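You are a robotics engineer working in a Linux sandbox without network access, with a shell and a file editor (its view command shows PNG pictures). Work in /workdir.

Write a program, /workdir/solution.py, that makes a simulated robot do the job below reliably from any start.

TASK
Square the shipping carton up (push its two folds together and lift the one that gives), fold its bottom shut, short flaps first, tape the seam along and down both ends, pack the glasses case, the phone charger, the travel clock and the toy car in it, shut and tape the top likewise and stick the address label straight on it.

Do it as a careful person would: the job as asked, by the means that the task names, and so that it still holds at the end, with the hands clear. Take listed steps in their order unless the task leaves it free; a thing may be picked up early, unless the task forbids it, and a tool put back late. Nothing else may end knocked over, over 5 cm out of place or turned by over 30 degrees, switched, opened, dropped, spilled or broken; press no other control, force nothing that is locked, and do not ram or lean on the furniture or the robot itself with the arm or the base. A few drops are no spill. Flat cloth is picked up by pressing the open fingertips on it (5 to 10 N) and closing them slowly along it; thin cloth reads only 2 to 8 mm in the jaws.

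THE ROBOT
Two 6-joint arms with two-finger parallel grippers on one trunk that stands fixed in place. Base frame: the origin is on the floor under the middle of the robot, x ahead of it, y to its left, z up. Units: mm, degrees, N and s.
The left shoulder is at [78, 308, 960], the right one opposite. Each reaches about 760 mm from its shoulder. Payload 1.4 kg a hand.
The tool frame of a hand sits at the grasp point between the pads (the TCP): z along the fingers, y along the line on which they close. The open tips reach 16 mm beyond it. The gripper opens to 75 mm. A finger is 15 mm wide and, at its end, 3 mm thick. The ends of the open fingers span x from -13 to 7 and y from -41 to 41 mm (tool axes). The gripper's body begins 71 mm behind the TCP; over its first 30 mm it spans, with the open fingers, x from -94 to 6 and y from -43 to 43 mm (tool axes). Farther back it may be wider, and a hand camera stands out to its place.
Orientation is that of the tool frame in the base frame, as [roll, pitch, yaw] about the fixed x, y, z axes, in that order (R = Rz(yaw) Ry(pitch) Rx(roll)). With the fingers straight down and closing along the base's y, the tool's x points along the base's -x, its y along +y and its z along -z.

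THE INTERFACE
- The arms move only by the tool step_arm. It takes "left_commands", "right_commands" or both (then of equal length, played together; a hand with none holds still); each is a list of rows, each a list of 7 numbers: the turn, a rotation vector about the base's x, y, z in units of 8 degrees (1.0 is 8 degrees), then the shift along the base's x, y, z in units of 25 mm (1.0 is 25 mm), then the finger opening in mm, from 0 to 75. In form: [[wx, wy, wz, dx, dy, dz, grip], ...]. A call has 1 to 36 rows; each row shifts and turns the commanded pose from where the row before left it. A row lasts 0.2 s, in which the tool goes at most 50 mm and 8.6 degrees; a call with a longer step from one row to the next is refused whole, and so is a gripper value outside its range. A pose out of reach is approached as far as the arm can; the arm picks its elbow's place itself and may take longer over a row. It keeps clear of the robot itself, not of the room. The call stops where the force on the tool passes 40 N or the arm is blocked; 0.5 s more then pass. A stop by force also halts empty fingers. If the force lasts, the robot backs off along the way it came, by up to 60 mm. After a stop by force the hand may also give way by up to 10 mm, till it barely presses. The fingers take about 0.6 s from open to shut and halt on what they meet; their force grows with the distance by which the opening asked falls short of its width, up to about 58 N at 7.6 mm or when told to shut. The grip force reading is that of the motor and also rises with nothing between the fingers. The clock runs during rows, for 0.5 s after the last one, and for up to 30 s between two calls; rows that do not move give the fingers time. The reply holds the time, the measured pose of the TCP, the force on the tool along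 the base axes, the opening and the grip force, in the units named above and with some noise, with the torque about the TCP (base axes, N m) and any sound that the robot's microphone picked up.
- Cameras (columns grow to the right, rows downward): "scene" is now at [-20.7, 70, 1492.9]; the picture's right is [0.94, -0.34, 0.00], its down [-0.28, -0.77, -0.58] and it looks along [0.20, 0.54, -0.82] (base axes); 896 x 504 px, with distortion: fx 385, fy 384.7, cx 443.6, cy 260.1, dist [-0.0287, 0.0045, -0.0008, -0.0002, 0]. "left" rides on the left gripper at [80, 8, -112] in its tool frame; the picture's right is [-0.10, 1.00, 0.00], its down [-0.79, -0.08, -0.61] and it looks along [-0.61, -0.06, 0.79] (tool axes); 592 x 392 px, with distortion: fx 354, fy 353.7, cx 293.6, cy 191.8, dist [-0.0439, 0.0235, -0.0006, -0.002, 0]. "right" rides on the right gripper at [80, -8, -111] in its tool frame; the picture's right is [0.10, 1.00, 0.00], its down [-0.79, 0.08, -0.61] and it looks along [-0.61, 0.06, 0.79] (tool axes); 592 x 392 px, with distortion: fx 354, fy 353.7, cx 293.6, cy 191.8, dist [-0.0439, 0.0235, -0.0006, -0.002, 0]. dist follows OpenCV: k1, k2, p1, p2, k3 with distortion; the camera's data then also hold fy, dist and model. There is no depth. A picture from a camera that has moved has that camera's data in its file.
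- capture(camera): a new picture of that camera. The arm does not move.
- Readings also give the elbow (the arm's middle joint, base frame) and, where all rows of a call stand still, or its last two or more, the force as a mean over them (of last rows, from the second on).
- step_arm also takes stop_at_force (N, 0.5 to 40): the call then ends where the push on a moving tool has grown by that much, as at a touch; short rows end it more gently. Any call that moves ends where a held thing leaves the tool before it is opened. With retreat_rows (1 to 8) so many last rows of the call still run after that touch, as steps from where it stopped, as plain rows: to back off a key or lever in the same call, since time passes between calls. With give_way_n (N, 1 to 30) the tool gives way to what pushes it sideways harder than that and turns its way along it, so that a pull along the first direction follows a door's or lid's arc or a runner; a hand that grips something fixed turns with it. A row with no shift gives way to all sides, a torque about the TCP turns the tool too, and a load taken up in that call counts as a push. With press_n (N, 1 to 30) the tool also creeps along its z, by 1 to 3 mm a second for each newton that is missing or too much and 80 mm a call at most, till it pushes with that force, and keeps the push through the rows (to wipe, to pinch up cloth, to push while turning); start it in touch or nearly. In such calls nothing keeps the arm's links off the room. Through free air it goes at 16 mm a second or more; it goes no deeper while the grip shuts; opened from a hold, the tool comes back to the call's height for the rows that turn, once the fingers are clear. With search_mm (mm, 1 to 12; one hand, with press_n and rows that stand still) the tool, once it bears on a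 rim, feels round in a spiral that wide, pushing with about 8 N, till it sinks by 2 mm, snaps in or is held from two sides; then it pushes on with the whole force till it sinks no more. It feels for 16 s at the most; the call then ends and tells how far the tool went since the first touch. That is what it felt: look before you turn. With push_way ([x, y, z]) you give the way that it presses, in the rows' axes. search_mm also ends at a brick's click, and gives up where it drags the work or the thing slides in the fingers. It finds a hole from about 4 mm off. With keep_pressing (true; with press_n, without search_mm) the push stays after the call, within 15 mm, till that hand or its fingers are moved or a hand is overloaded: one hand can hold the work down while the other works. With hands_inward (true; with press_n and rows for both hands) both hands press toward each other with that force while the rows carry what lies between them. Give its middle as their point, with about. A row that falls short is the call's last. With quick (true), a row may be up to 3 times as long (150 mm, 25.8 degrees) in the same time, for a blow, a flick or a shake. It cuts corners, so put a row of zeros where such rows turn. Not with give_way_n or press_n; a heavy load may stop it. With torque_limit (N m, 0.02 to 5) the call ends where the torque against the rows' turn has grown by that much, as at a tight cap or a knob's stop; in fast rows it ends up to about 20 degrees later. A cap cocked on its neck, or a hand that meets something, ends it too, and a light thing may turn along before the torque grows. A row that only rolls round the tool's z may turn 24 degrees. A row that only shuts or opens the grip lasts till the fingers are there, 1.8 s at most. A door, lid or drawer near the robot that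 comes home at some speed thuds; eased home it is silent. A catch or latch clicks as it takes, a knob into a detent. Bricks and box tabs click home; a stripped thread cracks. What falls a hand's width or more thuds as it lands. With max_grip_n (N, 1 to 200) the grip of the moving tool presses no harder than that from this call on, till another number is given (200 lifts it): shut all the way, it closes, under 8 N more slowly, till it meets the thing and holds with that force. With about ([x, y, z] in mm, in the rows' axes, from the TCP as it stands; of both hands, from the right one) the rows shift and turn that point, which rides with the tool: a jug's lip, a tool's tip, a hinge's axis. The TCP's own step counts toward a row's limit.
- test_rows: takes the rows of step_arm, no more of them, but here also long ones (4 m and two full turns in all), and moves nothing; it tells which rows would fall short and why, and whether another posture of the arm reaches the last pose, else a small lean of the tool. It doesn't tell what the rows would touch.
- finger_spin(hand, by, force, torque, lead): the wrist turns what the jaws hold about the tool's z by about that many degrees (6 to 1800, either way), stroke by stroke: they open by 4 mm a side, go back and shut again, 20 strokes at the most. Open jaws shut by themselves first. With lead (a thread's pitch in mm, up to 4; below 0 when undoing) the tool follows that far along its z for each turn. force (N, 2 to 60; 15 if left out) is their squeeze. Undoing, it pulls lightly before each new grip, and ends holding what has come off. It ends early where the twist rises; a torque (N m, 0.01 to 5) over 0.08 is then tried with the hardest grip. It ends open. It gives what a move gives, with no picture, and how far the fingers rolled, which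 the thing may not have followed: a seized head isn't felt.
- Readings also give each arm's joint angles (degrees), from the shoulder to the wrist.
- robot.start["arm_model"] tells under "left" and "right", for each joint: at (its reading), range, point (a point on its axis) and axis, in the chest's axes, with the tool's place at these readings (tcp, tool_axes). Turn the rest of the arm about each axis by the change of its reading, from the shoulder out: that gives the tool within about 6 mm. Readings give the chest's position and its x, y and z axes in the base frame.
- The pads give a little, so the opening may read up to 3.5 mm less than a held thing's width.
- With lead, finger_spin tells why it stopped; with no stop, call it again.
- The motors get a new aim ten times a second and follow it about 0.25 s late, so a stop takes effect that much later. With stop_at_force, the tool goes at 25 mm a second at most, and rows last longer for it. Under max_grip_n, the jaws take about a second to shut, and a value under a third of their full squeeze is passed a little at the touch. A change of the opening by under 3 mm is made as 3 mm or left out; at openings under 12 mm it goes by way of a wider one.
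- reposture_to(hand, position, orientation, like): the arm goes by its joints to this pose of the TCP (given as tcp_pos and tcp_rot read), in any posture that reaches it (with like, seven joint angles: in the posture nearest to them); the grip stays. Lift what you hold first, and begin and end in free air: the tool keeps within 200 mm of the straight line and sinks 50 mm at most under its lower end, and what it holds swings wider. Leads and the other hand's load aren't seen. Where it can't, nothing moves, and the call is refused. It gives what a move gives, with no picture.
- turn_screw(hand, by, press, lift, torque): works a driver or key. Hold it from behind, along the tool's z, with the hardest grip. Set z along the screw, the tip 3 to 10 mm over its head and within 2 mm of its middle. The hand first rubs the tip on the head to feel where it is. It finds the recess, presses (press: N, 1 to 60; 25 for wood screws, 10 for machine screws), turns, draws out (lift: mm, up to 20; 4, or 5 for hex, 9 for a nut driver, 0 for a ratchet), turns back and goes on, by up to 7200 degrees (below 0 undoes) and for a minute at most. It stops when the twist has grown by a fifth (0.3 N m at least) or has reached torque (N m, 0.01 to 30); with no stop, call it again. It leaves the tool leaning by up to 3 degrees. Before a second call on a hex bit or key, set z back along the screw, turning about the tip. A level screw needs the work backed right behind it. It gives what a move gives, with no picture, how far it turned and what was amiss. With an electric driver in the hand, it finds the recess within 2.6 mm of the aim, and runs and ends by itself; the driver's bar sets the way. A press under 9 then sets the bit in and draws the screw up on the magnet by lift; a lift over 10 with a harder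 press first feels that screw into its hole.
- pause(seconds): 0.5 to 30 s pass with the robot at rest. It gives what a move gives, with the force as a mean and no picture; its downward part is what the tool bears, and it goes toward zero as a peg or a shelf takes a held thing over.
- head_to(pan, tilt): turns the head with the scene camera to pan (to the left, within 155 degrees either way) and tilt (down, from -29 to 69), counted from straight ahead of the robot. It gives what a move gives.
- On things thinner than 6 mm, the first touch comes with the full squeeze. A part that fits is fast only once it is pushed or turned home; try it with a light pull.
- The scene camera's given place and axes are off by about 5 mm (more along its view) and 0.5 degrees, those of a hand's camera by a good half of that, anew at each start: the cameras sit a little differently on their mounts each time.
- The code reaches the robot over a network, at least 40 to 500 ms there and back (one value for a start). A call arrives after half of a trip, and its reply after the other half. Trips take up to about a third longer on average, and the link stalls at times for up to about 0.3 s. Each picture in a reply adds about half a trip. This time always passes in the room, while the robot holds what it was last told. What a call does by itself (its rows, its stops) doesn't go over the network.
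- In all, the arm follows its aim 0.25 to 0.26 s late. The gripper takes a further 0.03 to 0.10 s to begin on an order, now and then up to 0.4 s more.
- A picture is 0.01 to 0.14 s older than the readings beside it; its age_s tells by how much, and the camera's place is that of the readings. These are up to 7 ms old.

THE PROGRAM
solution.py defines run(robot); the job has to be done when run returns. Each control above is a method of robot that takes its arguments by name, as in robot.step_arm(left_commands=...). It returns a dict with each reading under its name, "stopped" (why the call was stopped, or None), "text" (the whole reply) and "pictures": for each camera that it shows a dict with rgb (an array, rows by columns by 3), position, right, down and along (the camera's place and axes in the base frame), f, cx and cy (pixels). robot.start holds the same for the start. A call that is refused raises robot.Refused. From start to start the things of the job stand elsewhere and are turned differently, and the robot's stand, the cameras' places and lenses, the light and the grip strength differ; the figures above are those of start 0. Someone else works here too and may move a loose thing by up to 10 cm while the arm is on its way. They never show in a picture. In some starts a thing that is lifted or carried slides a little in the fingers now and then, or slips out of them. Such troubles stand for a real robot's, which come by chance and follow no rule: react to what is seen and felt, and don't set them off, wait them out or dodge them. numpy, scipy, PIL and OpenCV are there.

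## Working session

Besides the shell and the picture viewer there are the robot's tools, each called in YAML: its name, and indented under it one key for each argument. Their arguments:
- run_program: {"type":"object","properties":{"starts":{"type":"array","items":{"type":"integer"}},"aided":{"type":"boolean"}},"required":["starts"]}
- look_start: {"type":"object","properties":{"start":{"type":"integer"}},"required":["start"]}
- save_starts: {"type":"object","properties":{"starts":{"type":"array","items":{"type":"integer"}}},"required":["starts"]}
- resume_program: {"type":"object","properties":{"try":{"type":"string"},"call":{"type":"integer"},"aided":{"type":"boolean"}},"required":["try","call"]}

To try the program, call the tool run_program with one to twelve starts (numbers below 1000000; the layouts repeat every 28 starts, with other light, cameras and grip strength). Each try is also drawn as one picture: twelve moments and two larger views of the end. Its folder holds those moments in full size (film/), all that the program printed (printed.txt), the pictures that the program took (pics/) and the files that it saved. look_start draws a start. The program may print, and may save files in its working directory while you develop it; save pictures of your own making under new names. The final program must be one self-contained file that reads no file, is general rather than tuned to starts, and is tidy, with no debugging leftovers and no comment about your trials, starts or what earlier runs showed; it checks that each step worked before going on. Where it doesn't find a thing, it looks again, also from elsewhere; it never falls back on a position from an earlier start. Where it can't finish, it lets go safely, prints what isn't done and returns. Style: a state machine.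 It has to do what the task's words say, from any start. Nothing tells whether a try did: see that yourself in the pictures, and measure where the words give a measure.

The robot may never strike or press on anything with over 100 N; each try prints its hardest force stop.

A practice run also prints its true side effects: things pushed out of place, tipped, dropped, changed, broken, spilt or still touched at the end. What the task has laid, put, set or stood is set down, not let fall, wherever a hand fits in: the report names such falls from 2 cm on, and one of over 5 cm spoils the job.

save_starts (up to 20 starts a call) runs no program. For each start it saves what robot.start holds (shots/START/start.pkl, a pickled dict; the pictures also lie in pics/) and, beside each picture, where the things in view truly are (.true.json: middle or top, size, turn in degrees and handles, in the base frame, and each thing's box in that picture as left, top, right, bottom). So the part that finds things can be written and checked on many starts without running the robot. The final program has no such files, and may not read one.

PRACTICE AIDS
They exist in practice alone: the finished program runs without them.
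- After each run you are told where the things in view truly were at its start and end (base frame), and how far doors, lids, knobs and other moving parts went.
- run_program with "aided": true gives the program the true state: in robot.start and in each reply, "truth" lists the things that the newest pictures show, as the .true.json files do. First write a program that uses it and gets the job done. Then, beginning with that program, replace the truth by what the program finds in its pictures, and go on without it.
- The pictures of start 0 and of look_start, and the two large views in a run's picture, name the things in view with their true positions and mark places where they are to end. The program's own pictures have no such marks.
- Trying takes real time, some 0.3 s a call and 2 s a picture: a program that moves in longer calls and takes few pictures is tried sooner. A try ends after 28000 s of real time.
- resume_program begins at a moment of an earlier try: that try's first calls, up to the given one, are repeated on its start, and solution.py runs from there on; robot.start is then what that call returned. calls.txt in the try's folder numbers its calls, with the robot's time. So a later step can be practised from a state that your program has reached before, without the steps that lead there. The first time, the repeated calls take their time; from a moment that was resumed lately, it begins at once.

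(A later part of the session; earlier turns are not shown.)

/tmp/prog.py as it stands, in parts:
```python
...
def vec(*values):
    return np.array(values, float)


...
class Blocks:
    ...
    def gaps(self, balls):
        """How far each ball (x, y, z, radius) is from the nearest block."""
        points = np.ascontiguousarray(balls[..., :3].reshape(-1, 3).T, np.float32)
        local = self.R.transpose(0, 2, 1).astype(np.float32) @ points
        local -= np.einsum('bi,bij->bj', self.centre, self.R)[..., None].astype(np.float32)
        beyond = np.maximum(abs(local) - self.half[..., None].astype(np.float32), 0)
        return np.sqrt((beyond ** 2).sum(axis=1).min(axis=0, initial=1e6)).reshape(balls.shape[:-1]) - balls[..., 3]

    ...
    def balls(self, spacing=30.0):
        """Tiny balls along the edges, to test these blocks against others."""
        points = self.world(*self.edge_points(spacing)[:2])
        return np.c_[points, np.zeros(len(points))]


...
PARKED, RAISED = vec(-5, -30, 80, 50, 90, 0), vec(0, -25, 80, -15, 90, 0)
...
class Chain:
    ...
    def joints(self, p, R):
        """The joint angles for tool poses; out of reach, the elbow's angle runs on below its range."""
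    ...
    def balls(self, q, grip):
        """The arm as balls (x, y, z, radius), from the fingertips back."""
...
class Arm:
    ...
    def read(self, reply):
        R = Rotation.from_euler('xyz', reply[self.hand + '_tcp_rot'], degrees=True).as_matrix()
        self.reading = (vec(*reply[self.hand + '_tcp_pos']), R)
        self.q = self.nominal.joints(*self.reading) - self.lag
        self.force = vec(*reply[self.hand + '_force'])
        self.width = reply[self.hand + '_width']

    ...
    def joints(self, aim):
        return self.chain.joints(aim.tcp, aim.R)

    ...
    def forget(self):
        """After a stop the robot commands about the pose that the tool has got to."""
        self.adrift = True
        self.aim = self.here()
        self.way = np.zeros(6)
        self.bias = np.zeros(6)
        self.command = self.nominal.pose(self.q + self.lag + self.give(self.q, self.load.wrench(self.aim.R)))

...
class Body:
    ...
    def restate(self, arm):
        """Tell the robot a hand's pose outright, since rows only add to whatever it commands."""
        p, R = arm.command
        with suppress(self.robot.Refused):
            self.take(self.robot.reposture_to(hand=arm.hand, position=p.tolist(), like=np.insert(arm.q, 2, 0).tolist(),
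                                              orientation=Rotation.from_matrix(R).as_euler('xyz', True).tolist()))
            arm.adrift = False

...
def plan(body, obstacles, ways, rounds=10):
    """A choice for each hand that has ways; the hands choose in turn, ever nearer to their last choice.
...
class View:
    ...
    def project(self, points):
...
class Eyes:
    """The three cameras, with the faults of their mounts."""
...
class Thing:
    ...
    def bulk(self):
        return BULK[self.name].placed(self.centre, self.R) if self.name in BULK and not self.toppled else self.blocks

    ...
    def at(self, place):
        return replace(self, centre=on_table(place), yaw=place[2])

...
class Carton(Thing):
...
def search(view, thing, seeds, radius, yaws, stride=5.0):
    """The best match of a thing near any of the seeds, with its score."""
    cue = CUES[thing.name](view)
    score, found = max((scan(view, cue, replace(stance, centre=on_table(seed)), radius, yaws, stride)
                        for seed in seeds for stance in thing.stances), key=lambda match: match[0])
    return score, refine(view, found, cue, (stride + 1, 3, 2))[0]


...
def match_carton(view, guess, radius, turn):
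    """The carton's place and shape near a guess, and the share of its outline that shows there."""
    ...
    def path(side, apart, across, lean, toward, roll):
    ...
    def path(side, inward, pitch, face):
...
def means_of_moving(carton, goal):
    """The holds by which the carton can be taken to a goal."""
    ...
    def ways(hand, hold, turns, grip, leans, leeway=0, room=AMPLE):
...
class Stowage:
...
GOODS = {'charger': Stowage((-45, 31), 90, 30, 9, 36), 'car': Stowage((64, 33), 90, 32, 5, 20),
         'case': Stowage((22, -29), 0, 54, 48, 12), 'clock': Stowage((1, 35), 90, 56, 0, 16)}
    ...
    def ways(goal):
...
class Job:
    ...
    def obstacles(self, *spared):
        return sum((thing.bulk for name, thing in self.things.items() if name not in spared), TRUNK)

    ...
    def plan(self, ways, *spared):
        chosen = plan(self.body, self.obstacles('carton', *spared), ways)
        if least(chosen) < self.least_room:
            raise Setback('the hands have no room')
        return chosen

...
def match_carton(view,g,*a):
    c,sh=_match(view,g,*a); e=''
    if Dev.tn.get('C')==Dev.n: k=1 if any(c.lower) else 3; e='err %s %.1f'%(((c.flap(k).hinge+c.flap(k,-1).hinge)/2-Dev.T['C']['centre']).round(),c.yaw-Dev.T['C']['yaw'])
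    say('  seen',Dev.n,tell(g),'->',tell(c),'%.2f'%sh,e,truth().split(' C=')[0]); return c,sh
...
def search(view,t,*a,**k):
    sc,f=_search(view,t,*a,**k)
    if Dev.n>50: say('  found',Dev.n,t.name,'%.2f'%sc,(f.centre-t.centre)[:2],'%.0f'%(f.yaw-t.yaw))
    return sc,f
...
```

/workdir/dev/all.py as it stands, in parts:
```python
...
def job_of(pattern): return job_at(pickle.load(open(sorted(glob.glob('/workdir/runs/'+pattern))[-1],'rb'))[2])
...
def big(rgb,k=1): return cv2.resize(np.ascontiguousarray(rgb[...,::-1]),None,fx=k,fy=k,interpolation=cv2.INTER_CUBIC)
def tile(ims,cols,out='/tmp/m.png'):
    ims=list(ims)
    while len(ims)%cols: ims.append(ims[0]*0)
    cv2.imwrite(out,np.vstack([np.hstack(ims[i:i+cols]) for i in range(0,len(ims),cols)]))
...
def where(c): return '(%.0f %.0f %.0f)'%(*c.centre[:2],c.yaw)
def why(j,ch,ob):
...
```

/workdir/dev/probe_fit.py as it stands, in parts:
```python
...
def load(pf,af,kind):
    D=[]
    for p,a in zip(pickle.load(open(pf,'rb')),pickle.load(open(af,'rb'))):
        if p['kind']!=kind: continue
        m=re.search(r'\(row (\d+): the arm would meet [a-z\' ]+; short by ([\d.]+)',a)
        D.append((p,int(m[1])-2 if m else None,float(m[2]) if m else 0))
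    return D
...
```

View /tmp/m.png

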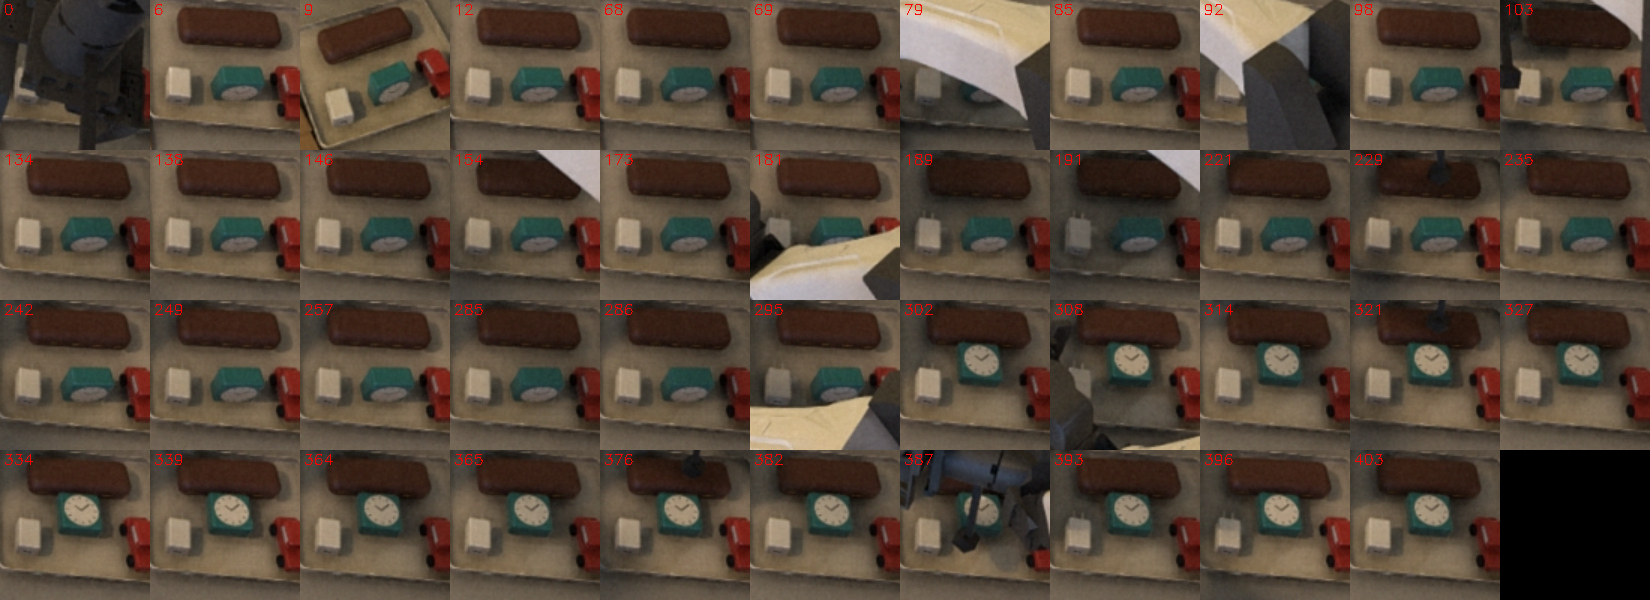

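```bash
cd /workdir && python3 - <<'E' 2>&1 | tail -3
import cv2,numpy as np
d='/workdir/runs/129_start164/pics/'
ims=[cv2.imread(d+f'{n}_scene.png') for n in (286,295,302,308)]
for im,n in zip(ims,(286,295,302,308)): cv2.putText(im,str(n),(5,20),0,.7,(0,255,255),2)
cv2.imwrite('/tmp/m.png',np.vstack([np.hstack(ims[:2]),np.hstack(ims[2:])]))
E
sed -n 1,37p src/f_moves.py; sed -n 85,160p src/f_moves.py; cat dev/mkstate.py | head -40
```

```text
# ---------------------------------------------------------------- how the hands may do each step
# Each function here gives, for one or both hands, the ways among which the planner chooses.

CAMERA_AT = vec(80, 0, -112)                     # in the tool's axes
CLEAR_SIGHT = unit(vec(-0.38, 0, 0.92))          # where a hand camera looks past the fingers
GENTLE = 20.0                                    # the grip on the goods
PIN = Z * -13                                    # the push that holds the flat carton down
SUPPLE = Q_HIGH - (0, 0, 15, 0, 0, 0)            # folded beyond this, an arm is too stiff to press with measure
SQUEEZE = 11.0                                   # with which the hands carry the carton between them
FACES = -1, 0.01, 1                              # by its sign, which way round a hand is held
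INNER, OUTER = 1, -1                             # the fingers of a hand that stands astride a wall
# The stages of a way along which the carton is taken: the share of the way, and the lift.
STAGES = (0, 0), (0, 10), (0.25, 10), (0.5, 10), (0.75, 10), (1, 10), (1, 0)
# The leading fingertip's way in creasing a short flap: inside the hinge, below it, and the jaws' opening.
DEEP_CREASE = (42, 25, 60), (32, 42, 40), (27, 44, 30), (18, 44, 19), (27, 44, 34)
SHALLOW_CREASE = (44, 18, 66), (42, 28, 58), (40, 33, 52), (38, 35, 48), (42, 28, 56)
# The stages of folding a long flap: its angle, the push that it takes, and the jaws' opening.
LONG_FOLD = ((0, 2, 48), (12, 5.5, 48), (22, 7.5, 48), (34, 7.5, 48),
             (46, 7.5, 44), (60, 8, 38), (75, 8, 28), (90, 9, 22))


def dragging(carton, goal, crosswise):
    """Both hands press on the flat carton and slide it."""
    clear = 30 + WIDTH * sin(carton.corner)

    def path(side, apart, across, lean, toward, roll):
        R = axes(leaning(heading(toward), lean), heading(toward + roll))
        spot = Z * 11 + (X * across * 3.5 + Y * side * apart * 0.7 if crosswise else Y * across - X * side * apart)
        begin, end = (at.centre + times(at.R, spot) for at in (carton, goal))
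        pull = 3 * (end - begin) / (norm(end - begin)[..., None] + 10)
        stages = ((carton, begin + Z * clear, NONE), (carton, begin, Z * -6), (goal, end, pull - Z * 6),
                  (goal, end, Z * -2), (goal, end + Z * clear, NONE))
        return [Aim(point, rot(Z, at.yaw - carton.yaw) @ R, TIP, push, 0) for at, point, push in stages]

    return {hand: Ways(partial(path, SIDE[hand]), (80, 120, 150), (-35, 0, 35), (0, 0, 40), (-70, 0, 70),
                       (90, 180, 270)) for hand in HANDS}

def carrying(carton, goal, left, from_above):
    """The jaws stand astride two edges, and the outer pads hold the stiff carton by two opposite walls.

    In a quarter turn the hands go along for the first half; then the carton pivots between the pads.
    """
    pivot = 45 * (goal.lying != carton.lying)

    def path(side, inward, pitch, face):
        depth = np.clip(75 * sin(inward) * cos(abs(pitch) + pivot / 2) - 14, 20, 42)

        def hold(share, lift, off=0.0):
            held, slope = carton.on_way(goal, share, lift), pitch + pivot * min(0.5, 1.5 - 2 * share)
            wall, away = held.flap(side), -Z if carton.lying else -held.flap(left).along
            away, down, half = (-wall.up, -away, LONG_HINGE) if from_above else (away, -wall.up, wall.length / 2 + SLOT)
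            ahead = away * cos(slope) + down * sin(slope)
            R = axes(ahead * cos(inward) + wall.inward * sin(inward), cross(ahead, wall.inward) * np.sign(face))
            middle = (wall.hinge + held.flap(side, -1).hinge) / 2
            return Aim(middle - wall.inward * (BOARD / 2 + off) + away * (depth - half), R,
                       TIP + Y * 37.5 * np.sign(face), wall.inward * (0 if off else SQUEEZE), 75, held.blocks)

        return [hold(0, 0, 30), hold(0, 0, 3), *(hold(*stage) for stage in STAGES),
                hold(1, -4), hold(1, 0, 3), hold(1, 0, 25)]

    inwards, pitches = (28 + pivot / 3, 45 + pivot / 5, 65), vec(-1, 0, 1) * (45 - pivot * 0.7)
    return {hand: Ways(partial(path, side), inwards, pitches, FACES)
            for hand, side in zip(HANDS, (left, (left + 2) % 4))}


def means_of_moving(carton, goal):
    """The holds by which the carton can be taken to a goal."""
    if carton.corner < 25:
        return [dragging(carton, goal, crosswise) for crosswise in (False, True)]
    if goal.lying and not carton.slack:
        return [carrying(carton, goal, 2, False)]
    if carton.lying:
        return [pinching(carton, goal, **{hand: 1}) for hand in HANDS]
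    lefts = [side for side in range(4) if carton.flap(side).inward[1] + goal.flap(side).inward[1] < -0.6]
    pinches = [pinching(carton, goal, left=left, right=(left + 2) % 4)
               for left in lefts if max(carton.upper[left % 2::2]) < 15]
    return pinches + [carrying(carton, goal, left, from_above)
                      for left in lefts for from_above in (False, True) if not carton.slack]


def towing(carton, goal):
    """One hand draws the standing carton along by an open flap."""
    return [pinching(carton, goal, **{hand: side}) for hand in HANDS for side in range(4)
            if not carton.lying and max(carton.upper) < 15]


def tipping(carton):
    return means_of_moving(carton, carton.tipped())


def truing(carton):
    return means_of_moving(carton, carton)


def pinching(carton, goal, **sides):
    """Each hand pinches the open flap on a side; so they take the carton to its goal."""
    def path(side, along, slant, face, first_bend, last_bend):
        def hold(share, lift, grip=0, back=0.0):
            held = carton.on_way(goal, share, lift)
            flap, bend = held.flap(side), carton.upper[side] + first_bend + (last_bend - first_bend) * share
            R = axes(flap.along * sin(slant) - flap.radial(bend) * cos(slant), flap.along * np.sign(face))
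            if grip:
                return Aim(flap.point(carton.upper[side], 58 + back, 0, along), R, grip=grip, near=held.blocks)
            return Aim(flap.point(bend, 58, 0, along), R, grip=0)

        return [hold(0, 0, 56, 45), hold(0, 0, 56), hold(0, 0), *(hold(*stage) for stage in STAGES),
                hold(1, 0, 40), hold(1, 0, 40, 42)]

    spread, bend = (45, 14) if carton.lying else (85, 5) if 1 in sides.values() else (30, 5)
    return {hand: Ways(partial(path, side), (-spread, 0, spread), (-55, 0, 55), FACES, *[(-bend, 0, bend)] * 2)
            for hand, side in sides.items()}


# mkstate.py run call : a state file from a shot, to resume in the middle of a state with X=...
exec(open('/workdir/dev/all.py').read())
r='/workdir/runs/'+sys.argv[1]; n=int(sys.argv[2]); e=[e for e in shots(r) if e[0]==n][0]; pickle.dump((n,'give_up',e[3]),open(r+'/m%04d.pkl'%n,'wb'))
```

View /tmp/m.png

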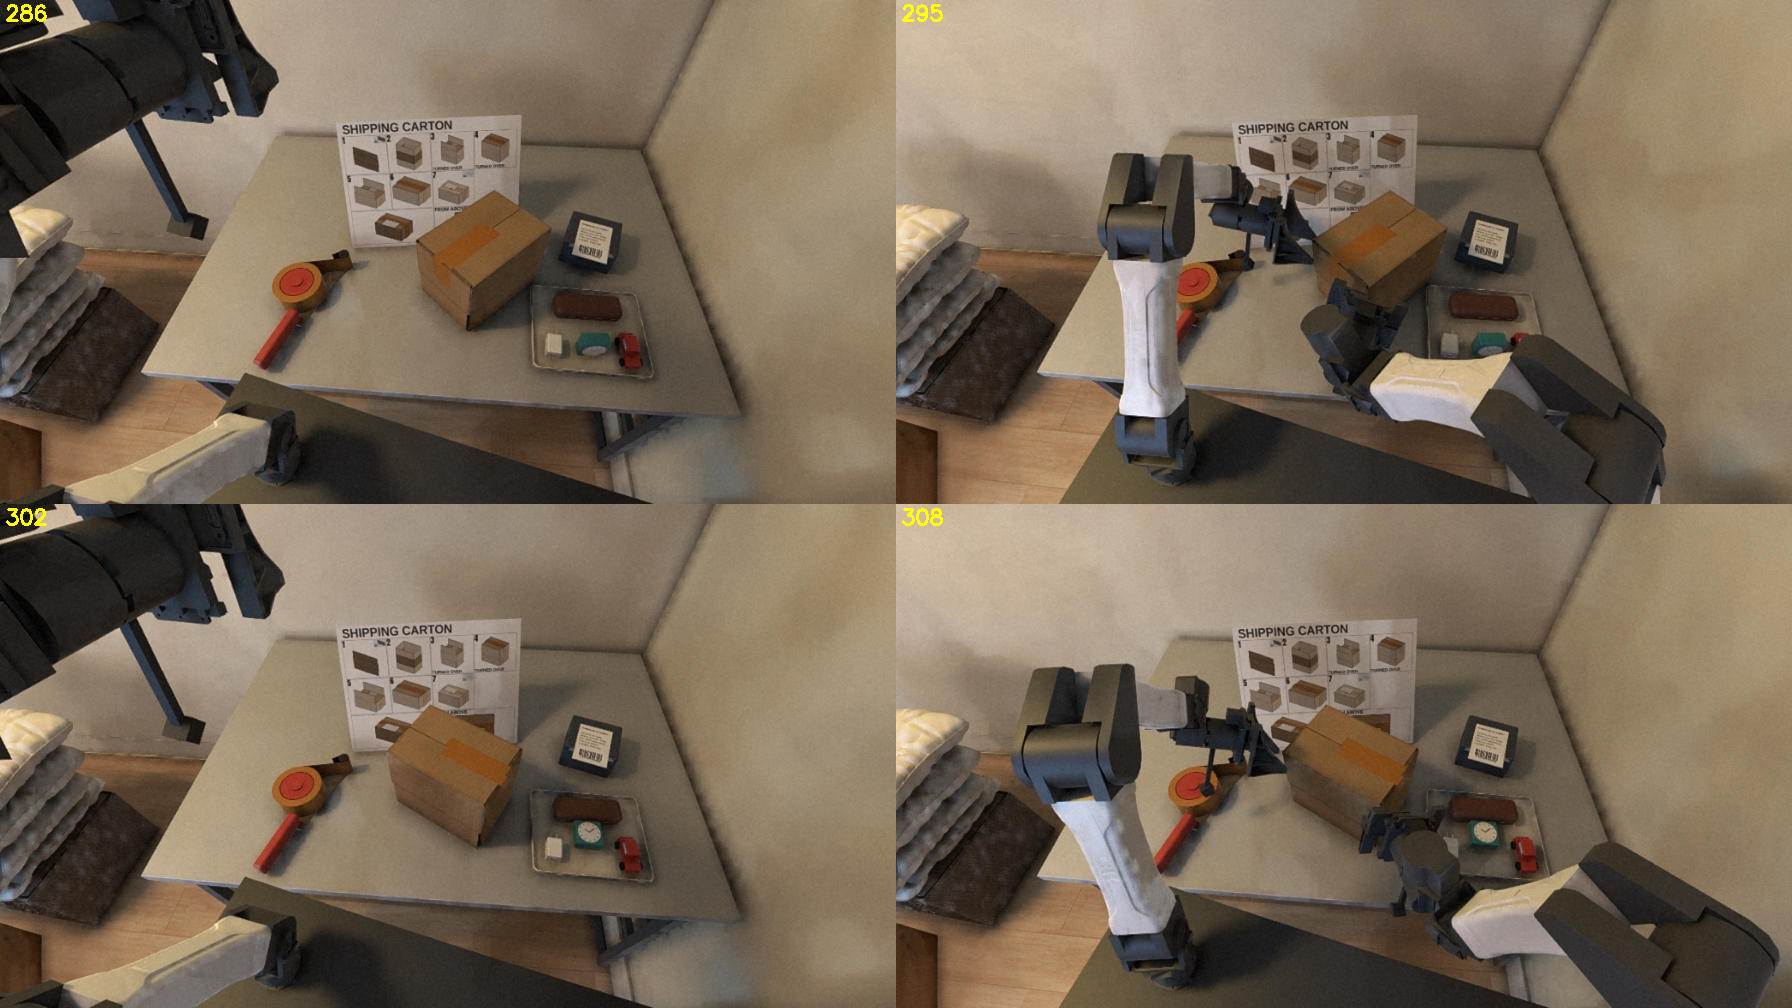

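```bash
cd /workdir && sed -n 1,60p dev/all.py | cut -c1-220; ls -d runs/*_start{24,52,80,108,136} 2>/dev/null; sed -n 1,30p src/b_arms.py; sed -n 462,490p src/g_job.py; grep -n "def lead" -A22 src/b_arms.py; grep -n "def go(" -A22 src/b_arms.py; grep -n "def balls" -A16 src/b_arms.py
```

```text
# the program's sources in one namespace
import glob,sys,pickle,json,time
open('/tmp/prog.py','w').write('\n\n'.join(open(f).read() for f in sorted(glob.glob('/workdir/src/*.py')))+'\nSTOP=FILM=[];RESUME=None;TRUTH=0\n'+open('/workdir/dev/hooks.py').read())
exec(compile(open('/tmp/prog.py').read(),'/tmp/prog.py','exec')); Dev.log=sys.stdout
class Pic(dict):
    def __getitem__(s,k): v=dict.__getitem__(s,k); return cv2.imdecode(v,1) if k=='rgb' and v.ndim<3 else v
def shots(run):
    f=open(run+'/shots.pkl','rb'); out=[]
    try:
        while 1: e=list(pickle.load(f)); e[2]=Pic(e[2]); out.append(e)
    except EOFError: return out
class Fake:
    class Refused(Exception): pass
    start=pickle.load(open('/workdir/shots/27/start.pkl','rb'))
    def capture(s,camera): return {'pictures':{camera:s.pic}}
def job_at(d,pic=None):
    j=Dev.job=Job(Fake()); thaw(j,copy.deepcopy(d)); j.robot.pic=pic; return j
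def job_of(pattern): return job_at(pickle.load(open(sorted(glob.glob('/workdir/runs/'+pattern))[-1],'rb'))[2])
np.set_printoptions(precision=1,suppress=True,linewidth=200)
def draw(im,view,blocks,col=(0,255,0),k=1,sp=4):
    o=Outline(view,blocks,sp); P=o.points(blocks)
    for (x,y),s in zip((view.project(P)+.5)*k-.5,view.shows(P)):
        if abs(x)<1e4 and abs(y)<1e4: cv2.circle(im,(round(x),round(y)),0,col if s else (255,0,255),-1)
def big(rgb,k=1): return cv2.resize(np.ascontiguousarray(rgb[...,::-1]),None,fx=k,fy=k,interpolation=cv2.INTER_CUBIC)
def tile(ims,cols,out='/tmp/m.png'):
    ims=list(ims)
    while len(ims)%cols: ims.append(ims[0]*0)
    cv2.imwrite(out,np.vstack([np.hstack(ims[i:i+cols]) for i in range(0,len(ims),cols)]))
TRUE={'tray':'lost property tray','feeder':'label feeder','label':'address label','gun':'red tape gun','case':'glasses case','charger':'phone charger','clock':'travel clock','car':'toy car'}

def layouts(pat='05[12]_*'):
    for run in sorted(glob.glob('/workdir/runs/'+pat),key=lambda r:int(r.split('start')[1])):
        s=int(run.split('start')[1]); f='/workdir/runs/layout%02d.pkl'%s
        if not os.path.exists(f):
            S=shots(run); j=job_at(S[-1][3]); T={t['name']:t for e in S[::-1] for t in e[4]}
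            for n,t in TRUE.items():
                if t in T: j.things[n]=Thing(n,on_table(T[t]['centre']),T[t]['yaw'])
            pickle.dump({n:(t.centre,t.yaw) for n,t in j.things.items()},open(f,'wb'))
    for f in sorted(glob.glob('/workdir/runs/layout*.pkl')):
        j=Dev.job=Job(Fake()); j.things={n:(Carton if n=='carton' else Thing)(n,*t) for n,t in pickle.load(open(f,'rb')).items()}
        for a in j.body.arms.values(): a.q=PARKED.copy(); a.forget()
        yield int(f[-6:-4]),j
def brief(ch): return ' '.join('%s %.0f/%.0f %s'%(h[0],c.room,c.merit,c.numbers.round().astype(int)) for h,c in ch.items())
def where(c): return '(%.0f %.0f %.0f)'%(*c.centre[:2],c.yaw)
def why(j,ch,ob):
    out=[]
    for h,c in ch.items():
        arm=j.body.arms[h]; L=[]
        for k,a in enumerate(c.aims):
            q=arm.joints(a); b=arm.balls(q,a.grip,c.ways.load)
            for n,v in (('lo',(q-Q_LOW)*(3,3,.9,3,3,3)),('hi',(Q_HIGH-q)*3),('near',a.near.gaps(b[:len(LEEWAY)])+LEEWAY),('tab',TABLE.gaps(b[:len(LEEWAY)])+LEEWAY),('ob',ob.gaps(b)+5*(b[:,3]<18)))+((('arm',gaps_between(b
                L.append((v.min(),n,v.argmin(),k))
        L.sort(); seen=[]
        for v,n,i,k in L:
            if n not in [s[1] for s in seen] and v<25 and len(seen)<3: seen.append((v,n,i,k))
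        out.append('%s%s '%(h[0],c.numbers.round().astype(int))+' '.join('%.0f:%s%d@%d'%s for s in seen))
    return ' | '.join(out)
def mock_at(n,state): return job_at(pickle.load(open('/tmp/mock_%d_%s.pkl'%(n,state),'rb')))
def topview(j,*extra,k=.4,arms=None):
    im=np.full((int(1100*k),int(1500*k),3),255,np.uint8); P=lambda p:(int((750-p[1])*k),int((1000-p[0])*k))
runs/074_start24
runs/091_start52
runs/100_start80
runs/109_start108
runs/118_start136
# ---------------------------------------------------------------- the arms

UPPER, FORE, FORE_SKEW, WRIST, HAND, CRANK, HUB = 264.0, 252.2, 13.76, 73.9, 166.5, 44.0, 20.0
Q_LOW = vec(-148, -88, 19, -88, 2, -118)
Q_HIGH = vec(173, 118, 175, 88, 178, 118)
STIFFNESS = vec(80, 80, 80, 10, 10, 10)          # N m per radian
SLACK = vec(0.2, 0.7, 0.45, 0.3, 0.4, 0.33)      # friction holds each joint back by so much
LASH = vec(0.17, 0.05, 0, 0.03, 0.05, 0)         # each link trails its motor by so much
TIP = vec(0, 0, 16)
PARKED, RAISED = vec(-5, -30, 80, 50, 90, 0), vec(0, -25, 80, -15, 90, 0)

FINGER_BALLS = np.array([(2, 2, 11, 5), (-1, 3, 2, 7), (-4, 5, -10, 10), (-7, 7, -28, 13), (-28, 7, -30, 13),
                         (-10, 10, -54, 16), (-45, 10, -48, 16), (-80, 10, -58, 17)], float)
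HAND_BALLS = np.array([(x, y, -88, 19) for x in (-12, -44, -76) for y in (-26, 0, 26)]
                      + [(-44, 0, -125, 32), (-44, 0, -170, 36), (80, 0, -112, 20), (45, 0, -118, 11),
                         (18, 0, -122, 11)], float)
TRUNK = Blocks(upright((35, 0, 826), (270, 874, 72)), upright((-10, 0, 1200), (100, 100, 700)),
               *(upright((60, 300 * side, height), size) for side in SIDE.values()
                 for height, size in ((900, (110, 110, 110)), (980, (90, 110, 60)))))
TABLE = Blocks(upright((500, 0, TABLE_TOP - 100), (3000, 3000, 200)))


class Chain:
    """An arm's kinematics, with the faults of its joints' zeros and of its footing."""

    def __init__(self, hand, faults=(0,) * 11):
        faults = np.array(faults, float)
        self.side = SIDE[hand]
        self.zero = faults[:6]
        self.foot = vec(60, 300 * self.side, 960) + faults[6:9]
    def tape(self):
        carton, body = self.make_room([taping]), self.body
        seat = self.take_gun()
        self.make_sure_of('carton')
        self.begin(taping(carton))
        view = self.eyes.view('left')
        if not -3 < handle_end(view) - seat < 5:
            raise Setback('the tape gun has slid in the fingers')
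        aside = seam_offset(view, body.left.here(), carton) + (-2, -5, 4, 8)[self.bad_strips % 4]
        offset = carton.R @ vec(self.wall_offset, aside, 0)
        gun, holder = (choice.aims for choice in self.plan(taping(carton, offset)).values())
        self.intended = with_flaps(carton, short=90, long=90)
        body.go(left=gun[1:5], right=holder[1:5], step=6)
        body.reach(left=gun[5], step=8)
        body.go(left=gun[6:13], step=6, turn=3)
        body.settle('left', tolerance=3)
        along = carton.R[:, 0]
        wall = along * -6
        for force in (2, 4):
            wall += body.feel('left', along, gun[13].by(wall), force)
        self.wall_offset = np.clip(self.wall_offset + 0.6 * dot(wall, along), -8, 4)
        body.go(left=[aim.by(wall) for aim in gun[13:]], right=holder[13:], step=6, turn=3)
        self.park('right')
        self.put_back('left')
        self.check_tape(carton.upper)
        self.strips += 1
        if self.strips % 2:
            self.things['carton'] = self.things['carton'].end_for_end()

359:    def lead(self, **paths):
360-        """Lead hands up to the work, let them take hold and go on. Card that gives seems to slip from the jaws."""
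361-        for begin, end in ((0, 1), (1, 2), (2, None)):
362-            parts = {hand: path[begin:end] for hand, path in paths.items()}
363-            self.go(may_slip=begin == 1, step=8, turn=4, rest=2 * (begin == 1), **parts)
364-
365-    def insist(self, **paths):
366-        """Lead hands against something that yields; each pushes the harder, the more it stays behind."""
367-        more = dict.fromkeys(paths, 0.0)
368-        for aims in zip(*paths.values()):
369-            for _ in range(4):
370-                harder = {hand: aim.by(push=aim.push * (1 + more[hand] / max(norm(aim.push), 3)))
371-                          for hand, aim in zip(paths, aims)}
372-                self.go(may_slip=True, step=7, turn=4, **harder)
373-                lacks = {hand: self.arms[hand].lack() for hand in paths}
374-                more = {hand: np.clip(more[hand] + np.clip(lack / 6, -1.5, 1.5), -2, 7) * bool(lack)
375-                        for hand, lack in lacks.items()}
376-                if max(lacks.values()) < 6:
377-                    break
378-            if max(lacks.values()) > 20:
379-                raise Setback('the card does not yield')
380-            self.settle(*(hand for hand, aim in zip(paths, aims) if aim.exact), tolerance=2)
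381-
335:    def go(self, may_slip=False, **move):
336-        """A move that must not be stopped, unless by something that may well slip from between the fingers."""
337-        stopped = self.move(**move)
338-        if may_slip and 'left the tool' in str(stopped):
339-            stopped = self.move(**move)
340-        if stopped:
341-            raise Setback(f'the arm was stopped ({stopped})')
342-
343-    def settle(self, *hands, tolerance=1.2):
344-        """Bring hands that are in free air exactly to their aims."""
345-        for _ in range(4):
346-            astray = [self.arms[hand] for hand in hands if not self.arms[hand].is_there(tolerance)]
347-            if not astray:
348-                return
349-            for arm in astray:
350-                arm.correct()
351-            self.go(**{arm.hand: arm.aim for arm in astray})
352-        if max(norm(arm.miss()) for arm in astray) > 13:
353-            raise Setback("something is in the hand's way")
354-
355-    def reach(self, tolerance=1.2, step=30.0, **paths):
356-        self.go(step=step, **paths)
357-        self.settle(*paths, tolerance=tolerance)
75:    def balls(self, q, grip):
76-        """The arm as balls (x, y, z, radius), from the fingertips back."""
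77-        shoulder, elbow, wrist, centre, out, p, R = self.links(q)
78-        finger = FINGER_BALLS + vec(0, grip / 2, 0, 0)
79-        fingers = np.stack([finger, finger * (1, -1, 1, 1)], axis=1).reshape(-1, 4)
80-        fore = wrist - elbow
81-        crook = elbow + fore * 0.057 + cross(fore, unit(cross(Z, shoulder - self.foot))) * 0.231
82-        rest = [(centre + 65 * out, 36), (wrist + 45 * out + 0.27 * (centre - wrist), 22)]
83-        rest += [(crook + (wrist - crook) * s, radius) for s, radius in ((1, 43), (0.83, 34), (0.65, 30), (0.48, 30))]
84-        rest += [(crook * 0.75 + elbow * 0.15 + wrist * 0.1, 74)]
85-        rest += [(elbow + (shoulder - elbow) * s, radius) for s, radius in ((0.2, 54), (0.5, 32))]
86-        rest = np.stack([np.insert(point, 3, radius, axis=-1) for point, radius in rest], axis=-2)
87-        return np.concatenate([carried(np.vstack([fingers, HAND_BALLS]), p, R), rest], axis=-2)
88-
89-
90-@dataclass
91-class Aim:
--
160:    def balls(self, q, grip=None, load=None):
161-        balls, load = self.chain.balls(q, max(self.width, self.grip) if grip is None else grip), load or self.load
162-        if len(load.balls):
163-            balls = np.concatenate([balls, carried(load.balls, *self.chain.pose(q))], axis=-2)
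164-        return balls
165-
166-    def forget(self):
167-        """After a stop the robot commands about the pose that the tool has got to."""
168-        self.adrift = True
169-        self.aim = self.here()
170-        self.way = np.zeros(6)
171-        self.bias = np.zeros(6)
172-        self.command = self.nominal.pose(self.q + self.lag + self.give(self.q, self.load.wrench(self.aim.R)))
173-
174-    def take_up(self, load):
175-        self.load, self.free_bias = load, self.bias
176-
```

```bash
cd /workdir && ls runs/118_start136 | grep '^s0' | tr '\n' ' '; cat > /tmp/c1.py <<'E'
exec(open('/workdir/dev/all.py').read())
def pic(f):
    d=json.load(open(f[:-4]+'.json')); d['rgb']=cv2.imread(f)[...,::-1].copy(); return d
try:
    j=job_of('118_start136/s0*tape*')
    D='/workdir/runs/129_start164/pics/'
    def view(n):
        j.robot.pic=pic(D+'%03d_scene.png'%n); return j.eyes.view()
    v=view(286)
    j0=job_of('118_start136/s0*square*')
    for n in GOODS:
        sc,j.things[n]=search(v,j0.things[n],[j0.things[n].centre],20,j0.things[n].yaw+np.arange(-12,13,6),3); print(n,round(sc,2),where(j.things[n]))
    c=j.things['carton']; c=replace(c,lower=(0,0,0,0)); print(c)
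    A=max((match_carton(v,c.at(vec(560,30,y)),110,42) for y in (-60,-30)),key=lambda m:m[1]); print(where(A[0]),A[1])
    v2=view(302)
    B=max((match_carton(v2,c.at(vec(540,80,y)),110,42) for y in (20,50)),key=lambda m:m[1]); print(where(B[0]),B[1])
    a=A[0]; b=a.at(B[0].place); j.things['carton']=a
    for arm in j.body.arms.values(): arm.q=PARKED.copy(); arm.forget()
    ob=j.obstacles('carton'); ch=plan(j.body,ob,means_of_moving(a,b)); print(why(j,ch,ob))
    r=ch['right']; arm=j.body.right
    Q=np.array([arm.joints(x) for x in r.aims])
    for k in range(len(Q)-1):
        g=np.array([j.things['clock'].bulk.gaps(arm.balls(q,75)) for q in np.linspace(Q[k],Q[k+1],5)])
        print(k,g.min(axis=1).round(),g.argmin(axis=1))
    pickle.dump((j.things,b),open('/tmp/c1.pkl','wb'))
except Exception as e: print('ERR',repr(e))
E
python3 /tmp/c1.py 2>&1 | tail -30 | cut -c1-250
```

```text
s0000_look_round.pkl s0007_calibrate.pkl s0054_square_up.pkl s0100_tip_over.pkl s0121_fold_short_flaps.pkl s0157_fold_long_flaps.pkl s0202_tape.pkl s0267_tape.pkl s0370_tip_over.pkl s0394_tip_over.pkl s0406_pack.pkl s0443_pack.pkl s0477_pack.pkl s0505_pack.pkl s0534_fold_short_flaps.pkl s0560_fold_long_flaps.pkl s0600_tape.pkl s0655_tape.pkl s0723_tidy_gun.pkl s0728_take_label.pkl s0746_stick_label.pkl s0760_smooth_label.pkl s0781_end.pkl charger 0.86 (444 -80 97)
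car 0.62 (480 -233 102)
case 0.45 (562 -139 108)
clock 0.59 (464 -156 108)
Carton(name='carton', centre=array([523.1, 111.7, 740. ]), yaw=np.float64(-204.14335048917252), toppled=False, lying=False, corner=90, upper=(90, 90, 90, 90), lower=(0, 0, 0, 0))
  seen 0 (560 30 -60.0) S c90 [90 90 90 90] -> (566 110 -31.4) S c93 [90 90 90 90] 0.92  
  seen 0 (560 30 -30.0) S c90 [90 90 90 90] -> (566 110 -31.4) S c93 [90 90 90 90] 0.92  
(566 110 -31) 0.9177489177489178
  seen 0 (540 80 20.0) S c90 [90 90 90 90] -> (514 160 74.0) S c92 [90 90 90 90] 0.92  
  seen 0 (540 80 50.0) S c90 [90 90 90 90] -> (514 160 74.0) S c92 [90 90 90 90] 0.92  
(514 160 74) 0.9246031746031746
l[45 18  0]  | r[28 10  0] 7:lo2@11 7:ob27@9
0 [198. 203. 208. 212. 216.] [1 5 5 5 5]
1 [216. 217. 217. 218. 218.] [5 5 5 5 5]
2 [218. 219. 220. 221. 222.] [5 5 5 5 5]
3 [222. 208. 194. 180. 168.] [ 5  7 11 11 11]
4 [168. 155. 143. 123. 100.] [11 11 11 27 27]
5 [100.  78.  58.  39.  22.] [27 27 27 27 27]
6 [22. 21. 41. 61. 74.] [27 27 27 27 27]
7 [74. 73. 73. 72. 72.] [27 27 27 27 27]
8 [72. 72. 72. 72. 71.] [27 27 27 27 27]
9 [71. 72. 73. 74. 74.] [27 27 27 27 27]
10 [74. 81. 86. 90. 92.] [27 27 27 27 27]
```

```bash
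cd /workdir && sed -n 178,240p src/d_sight.py | grep -n "def view" -A16; sed -i "s|    def view(n):|    j.eyes=Eyes(j.robot,j.body)\n    def view(n):|; s|\[j0.things\[n\].centre\],20|[j0.things[n].centre],45|; s|for n in GOODS:|for n in (*GOODS,'tray','feeder','leaflet','gun'):|" /tmp/c1.py; python3 /tmp/c1.py 2>&1 | grep -v seen | tail -30 | cut -c1-250
```

```text
30:    def view(self, camera='scene'):
31-        chain = self.body.arms[camera].chain if camera in HANDS else None
32-        return self.corrected(self.faults[camera], chain, *self.raw(camera))
33-
34-    def calibrate(self, shots, thing):
35-        """Find the faults of arms and cameras from raw views of one thing; tell where it is."""
36-        arm_spread = [1, 0.4, 0.4, 1.3, 1.8, 2.2, 4, 3, 3, 0.6, 0.5, 2.5, 2.5, 3, 0.25, 0.25, 0.2]
37-        spread = vec(*arm_spread, *arm_spread, 5, 5, 8, 0.5, 0.5, 0.5, 15, 15, 3)
38-
39-        def unpack(changes):
40-            chains = {hand: Chain(hand, changes[k:k + 11]) for hand, k in zip(HANDS, (0, 17))}
41-            faults = {'left': changes[11:17], 'right': changes[28:34], 'scene': changes[34:40]}
42-            return chains, faults, thing.moved(vec(*changes[40:42], 0), changes[42])
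43-
44-        def model(changes):
45-            chains, faults, placed = unpack(changes)
46-            blocks = placed.blocks
charger 0.86 (429 -89 97)
car 0.77 (465 -243 102)
case 0.74 (546 -149 107)
clock 0.63 (449 -166 108)
tray 0.79 (496 -157 102)
feeder 0.62 (724 -138 -93)
leaflet 0.41 (653 256 -67)
gun 0.77 (360 479 -1)
Carton(name='carton', centre=array([523.1, 111.7, 740. ]), yaw=np.float64(-204.14335048917252), toppled=False, lying=False, corner=90, upper=(90, 90, 90, 90), lower=(0, 0, 0, 0))
(552 101 -32) 0.9487179487179487
(502 151 74) 0.9203187250996016
l[46 17  0]  | r[28 14 -1] 14:lo2@11 15:ob27@9
0 [200. 205. 210. 214. 218.] [1 5 5 5 5]
1 [218. 219. 219. 220. 220.] [5 5 5 5 5]
2 [220. 221. 222. 223. 224.] [5 5 5 5 5]
3 [224. 211. 197. 183. 170.] [ 5  7  7 11 11]
4 [170. 158. 146. 127. 104.] [11 11 11 27 27]
5 [104.  82.  61.  43.  27.] [27 27 27 27 27]
6 [27. 24. 42. 62. 76.] [27 27 27 27 27]
7 [76. 75. 74. 74. 73.] [27 27 27 27 27]
8 [73. 73. 72. 72. 72.] [27 27 27 27 27]
9 [72. 73. 74. 74. 75.] [27 27 27 27 27]
10 [75. 81. 86. 90. 93.] [27 27 27 27 27]
```

```bash
cd /workdir && cat > /tmp/c2.py <<'E'
exec(open('/workdir/dev/all.py').read())
def pic(f):
    d=json.load(open(f[:-4]+'.json')); d['rgb']=cv2.imread(f)[...,::-1].copy(); return d
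try:
    j=job_of('118_start136/s0*tape*'); j.eyes=Eyes(j.robot,j.body)
    j.things,b=pickle.load(open('/tmp/c1.pkl','rb')); a=j.things['carton']
    D='/workdir/runs/129_start164/pics/'
    j.robot.pic=P=pic(D+'295_scene.png'); v=j.eyes.view()
    for arm in j.body.arms.values(): arm.q=PARKED.copy(); arm.forget()
    ob=j.obstacles('carton'); ch=plan(j.body,ob,means_of_moving(a,b)); r=ch['right']; arm=j.body.right
    ims=[]
    for nums in ((28,14,-1),(28,0,-1),(28,-14,-1),(40,0,-1)):
        aims=r.ways.path(*nums); Q=np.array([arm.joints(x) for x in aims])
        at=[ob.gaps(arm.balls(q,75)).min() for q in Q]
        sw=min(j.things['clock'].bulk.gaps(arm.balls(q,75)).min() for k in range(len(Q)-1) for q in np.linspace(Q[k],Q[k+1],9))
        print(nums,'at aims',round(min(at)),'swept clock',round(sw),'camera z',[round(arm.balls(q,75)[27,2]-740) for q in Q[3:10]])
        im=big(P['rgb'],2)
        for B in arm.balls(Q[0],75)[[0,1,25,26,27,30,32,36]]:
            p=v.project(B[None,:3])[0]*2; rad=2*P['f']*B[3]/((B[:3]-P['position'])@P['along'])
            cv2.circle(im,(int(p[0]),int(p[1])),int(rad),(0,255,0),1)
        ims.append(im[480:900,740:1180])
    tile(ims,4)
except Exception as e: print('ERR',repr(e))
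E
python3 /tmp/c2.py 2>&1 | tail | cut -c1-200; ls runs/129_start164/film | head -20 | tr '\n' ' '
```

```text
(28, 14, -1) at aims 17 swept clock 22 camera z [91, 91, 91, 91, 91, 81, 77]
(28, 0, -1) at aims -17 swept clock 23 camera z [57, 57, 57, 57, 57, 47, 43]
(28, -14, -1) at aims -31 swept clock -24 camera z [27, 27, 27, 27, 27, 17, 13]
(40, 0, -1) at aims 11 swept clock 28 camera z [57, 57, 57, 57, 406, 404, 403]
00_0s.png 01_92s.png 02_215s.png 03_488s.png 04_640s.png 05_755s.png 06_890s.png 07_973s.png 08_1064s.png 09_1243s.png 10_1359s.png 11_1437s.png 
```

View /tmp/m.png

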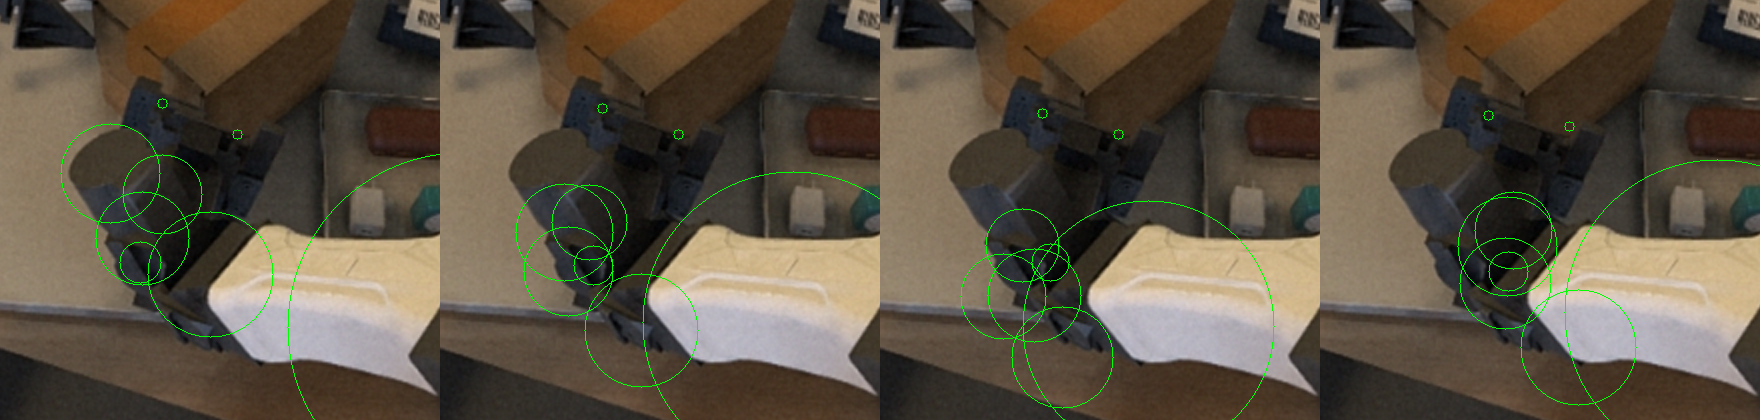

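```bash
cd /workdir && cat > /tmp/c3.py <<'E'
exec(open('/workdir/dev/all.py').read())
try:
    j=job_of('118_start136/s0*tape*'); j.eyes=Eyes(j.robot,j.body)
    j.things,b=pickle.load(open('/tmp/c1.pkl','rb')); a=j.things['carton']
    for arm in j.body.arms.values(): arm.q=PARKED.copy(); arm.forget()
    ob=j.obstacles('carton'); arm=j.body.right
    for d in ((0,0,0),(0,0,-6),(0,-10,-6),(0,-20,-6),(-10,-20,-6),(10,-20,-6),(0,-30,-6),(0,-40,-6)):
        g=b.at(b.place+d); ch=plan(j.body,ob,means_of_moving(a,g)); r=ch['right']
        Q=np.array([arm.joints(x) for x in r.aims])
        at=min(j.things['clock'].bulk.gaps(arm.balls(q,75)).min() for q in Q)
        G=np.array([j.things['clock'].bulk.gaps(arm.balls(q,75)) for k in range(len(Q)-1) for q in np.linspace(Q[k],Q[k+1],9)])
        print(d,r.numbers.round(),'room',round(r.room),'clock at aims',round(at),'swept',round(G.min()),G.min(axis=0).argmin())
except Exception as e: print('ERR',repr(e))
E
python3 /tmp/c3.py 2>&1 | tail | cut -c1-200; grep -n "def travel" -A48 src/b_arms.py; grep -n "def back_off" -A20 src/b_arms.py; grep -n "def on_way" -A12 src/e_things.py
```

```text
(0, 0, 0) [28. 14. -1.] room 14 clock at aims 27 swept 21 27
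(0, 0, -6) [32. 18. -0.] room 25 clock at aims 38 swept 29 27
(0, -10, -6) [32. 18. -0.] room 25 clock at aims 33 swept 24 27
(0, -20, -6) [32. 18. -0.] room 25 clock at aims 29 swept 19 27
(-10, -20, -6) [33. 18. -0.] room 25 clock at aims 30 swept 18 27
(10, -20, -6) [30. 18. -0.] room 25 clock at aims 29 swept 20 27
(0, -30, -6) [31. 18. -0.] room 25 clock at aims 25 swept 16 27
(0, -40, -6) [31. 19. -0.] room 25 clock at aims 27 swept 20 27
435:    def travel(self, obstacles, **goals):
436-        """Take hands to their goals through free air: together if the straight way is free, else one by one."""
437-        def gap_to_other(hand):
438-            arm, other = self.arms[hand], self.arms[OTHER[hand]]
439-            return gaps_between(arm.balls(arm.joints(goals[hand])), other.balls(other.q)).min()
440-
441-        singles = [{hand: goals[hand]} for hand in sorted(goals, key=gap_to_other)[::-1] if gap_to_other(hand) > 0]
442-        for margin, movers in itertools.product((22, 8, 0), [goals] * (len(goals) - 1) + singles):
443-            route = self.route(obstacles, margin, **movers)
444-            if route:
445-                self.follow(route, **movers)
446-                for hand in goals.keys() - movers.keys():
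447-                    self.travel(obstacles, **{hand: goals[hand]})
448-                return
449-        raise Setback('the arm has no free way')
450-
451-    def back_off(self, obstacles):
452-        """End all pushing, and draw each hand that is near something straight away from it."""
453-        for hand, arm in self.arms.items():
454-            here, arm.bias = arm.here(), np.zeros(6)
455-            now = self.clearance(obstacles, **{hand: arm.q})
456-            ways = np.vstack([Z, -here.R[:, 2], unit(np.random.default_rng(0).normal(size=(80, 3)))])
457-            shifts = ways[:, None] * np.arange(6, 61, 6)[:, None] * (now.min() < 25)
458-            q = arm.joints(here.by(shifts))
459-            gaps = self.clearance(obstacles, **{hand: q})
460-            nearer = np.minimum(gaps - np.minimum(now, 15), 0).min(axis=(1, 2))
461-            merit = np.minimum(gaps[:, -1], 40).mean(axis=1) + 2 * nearer + 5 * np.minimum(joint_room(q[:, -1]), 0)
462-            self.move(step=10, **{hand: [here, here.by(shifts[merit.argmax(), -1])]})
451:    def back_off(self, obstacles):
452-        """End all pushing, and draw each hand that is near something straight away from it."""
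453-        for hand, arm in self.arms.items():
454-            here, arm.bias = arm.here(), np.zeros(6)
455-            now = self.clearance(obstacles, **{hand: arm.q})
456-            ways = np.vstack([Z, -here.R[:, 2], unit(np.random.default_rng(0).normal(size=(80, 3)))])
457-            shifts = ways[:, None] * np.arange(6, 61, 6)[:, None] * (now.min() < 25)
458-            q = arm.joints(here.by(shifts))
459-            gaps = self.clearance(obstacles, **{hand: q})
460-            nearer = np.minimum(gaps - np.minimum(now, 15), 0).min(axis=(1, 2))
461-            merit = np.minimum(gaps[:, -1], 40).mean(axis=1) + 2 * nearer + 5 * np.minimum(joint_room(q[:, -1]), 0)
462-            self.move(step=10, **{hand: [here, here.by(shifts[merit.argmax(), -1])]})
183:    def on_way(self, goal, share, lift):
184-        """The carton in the hands, part of the way to a goal; to one a quarter turn on, it rolls over an edge."""
185-        middle = self.frame[0] + (goal.frame[0] - self.frame[0]) * share
186-        turn = rot(Z, (goal.yaw - self.yaw) * share)
187-        held = replace(self, corner=self.corner + (goal.corner - self.corner) * share)
188-        if goal.lying != self.lying:
189-            first, last = self.frame[0] - self.centre, goal.frame[0] - goal.centre
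190-            edge, last_edge = self.centre + self.R[:, 1] * last[2], goal.centre - goal.R[:, 1] * first[2]
191-            turn = turn @ rot(self.R[:, 0], -90 * share)
192-            middle = edge + (last_edge - edge) * min(1, 2 * share) + turn @ (self.frame[0] - edge)
193-        held.frame = (middle + Z * lift, turn @ self.frame[1])
194-        return held
195-
```

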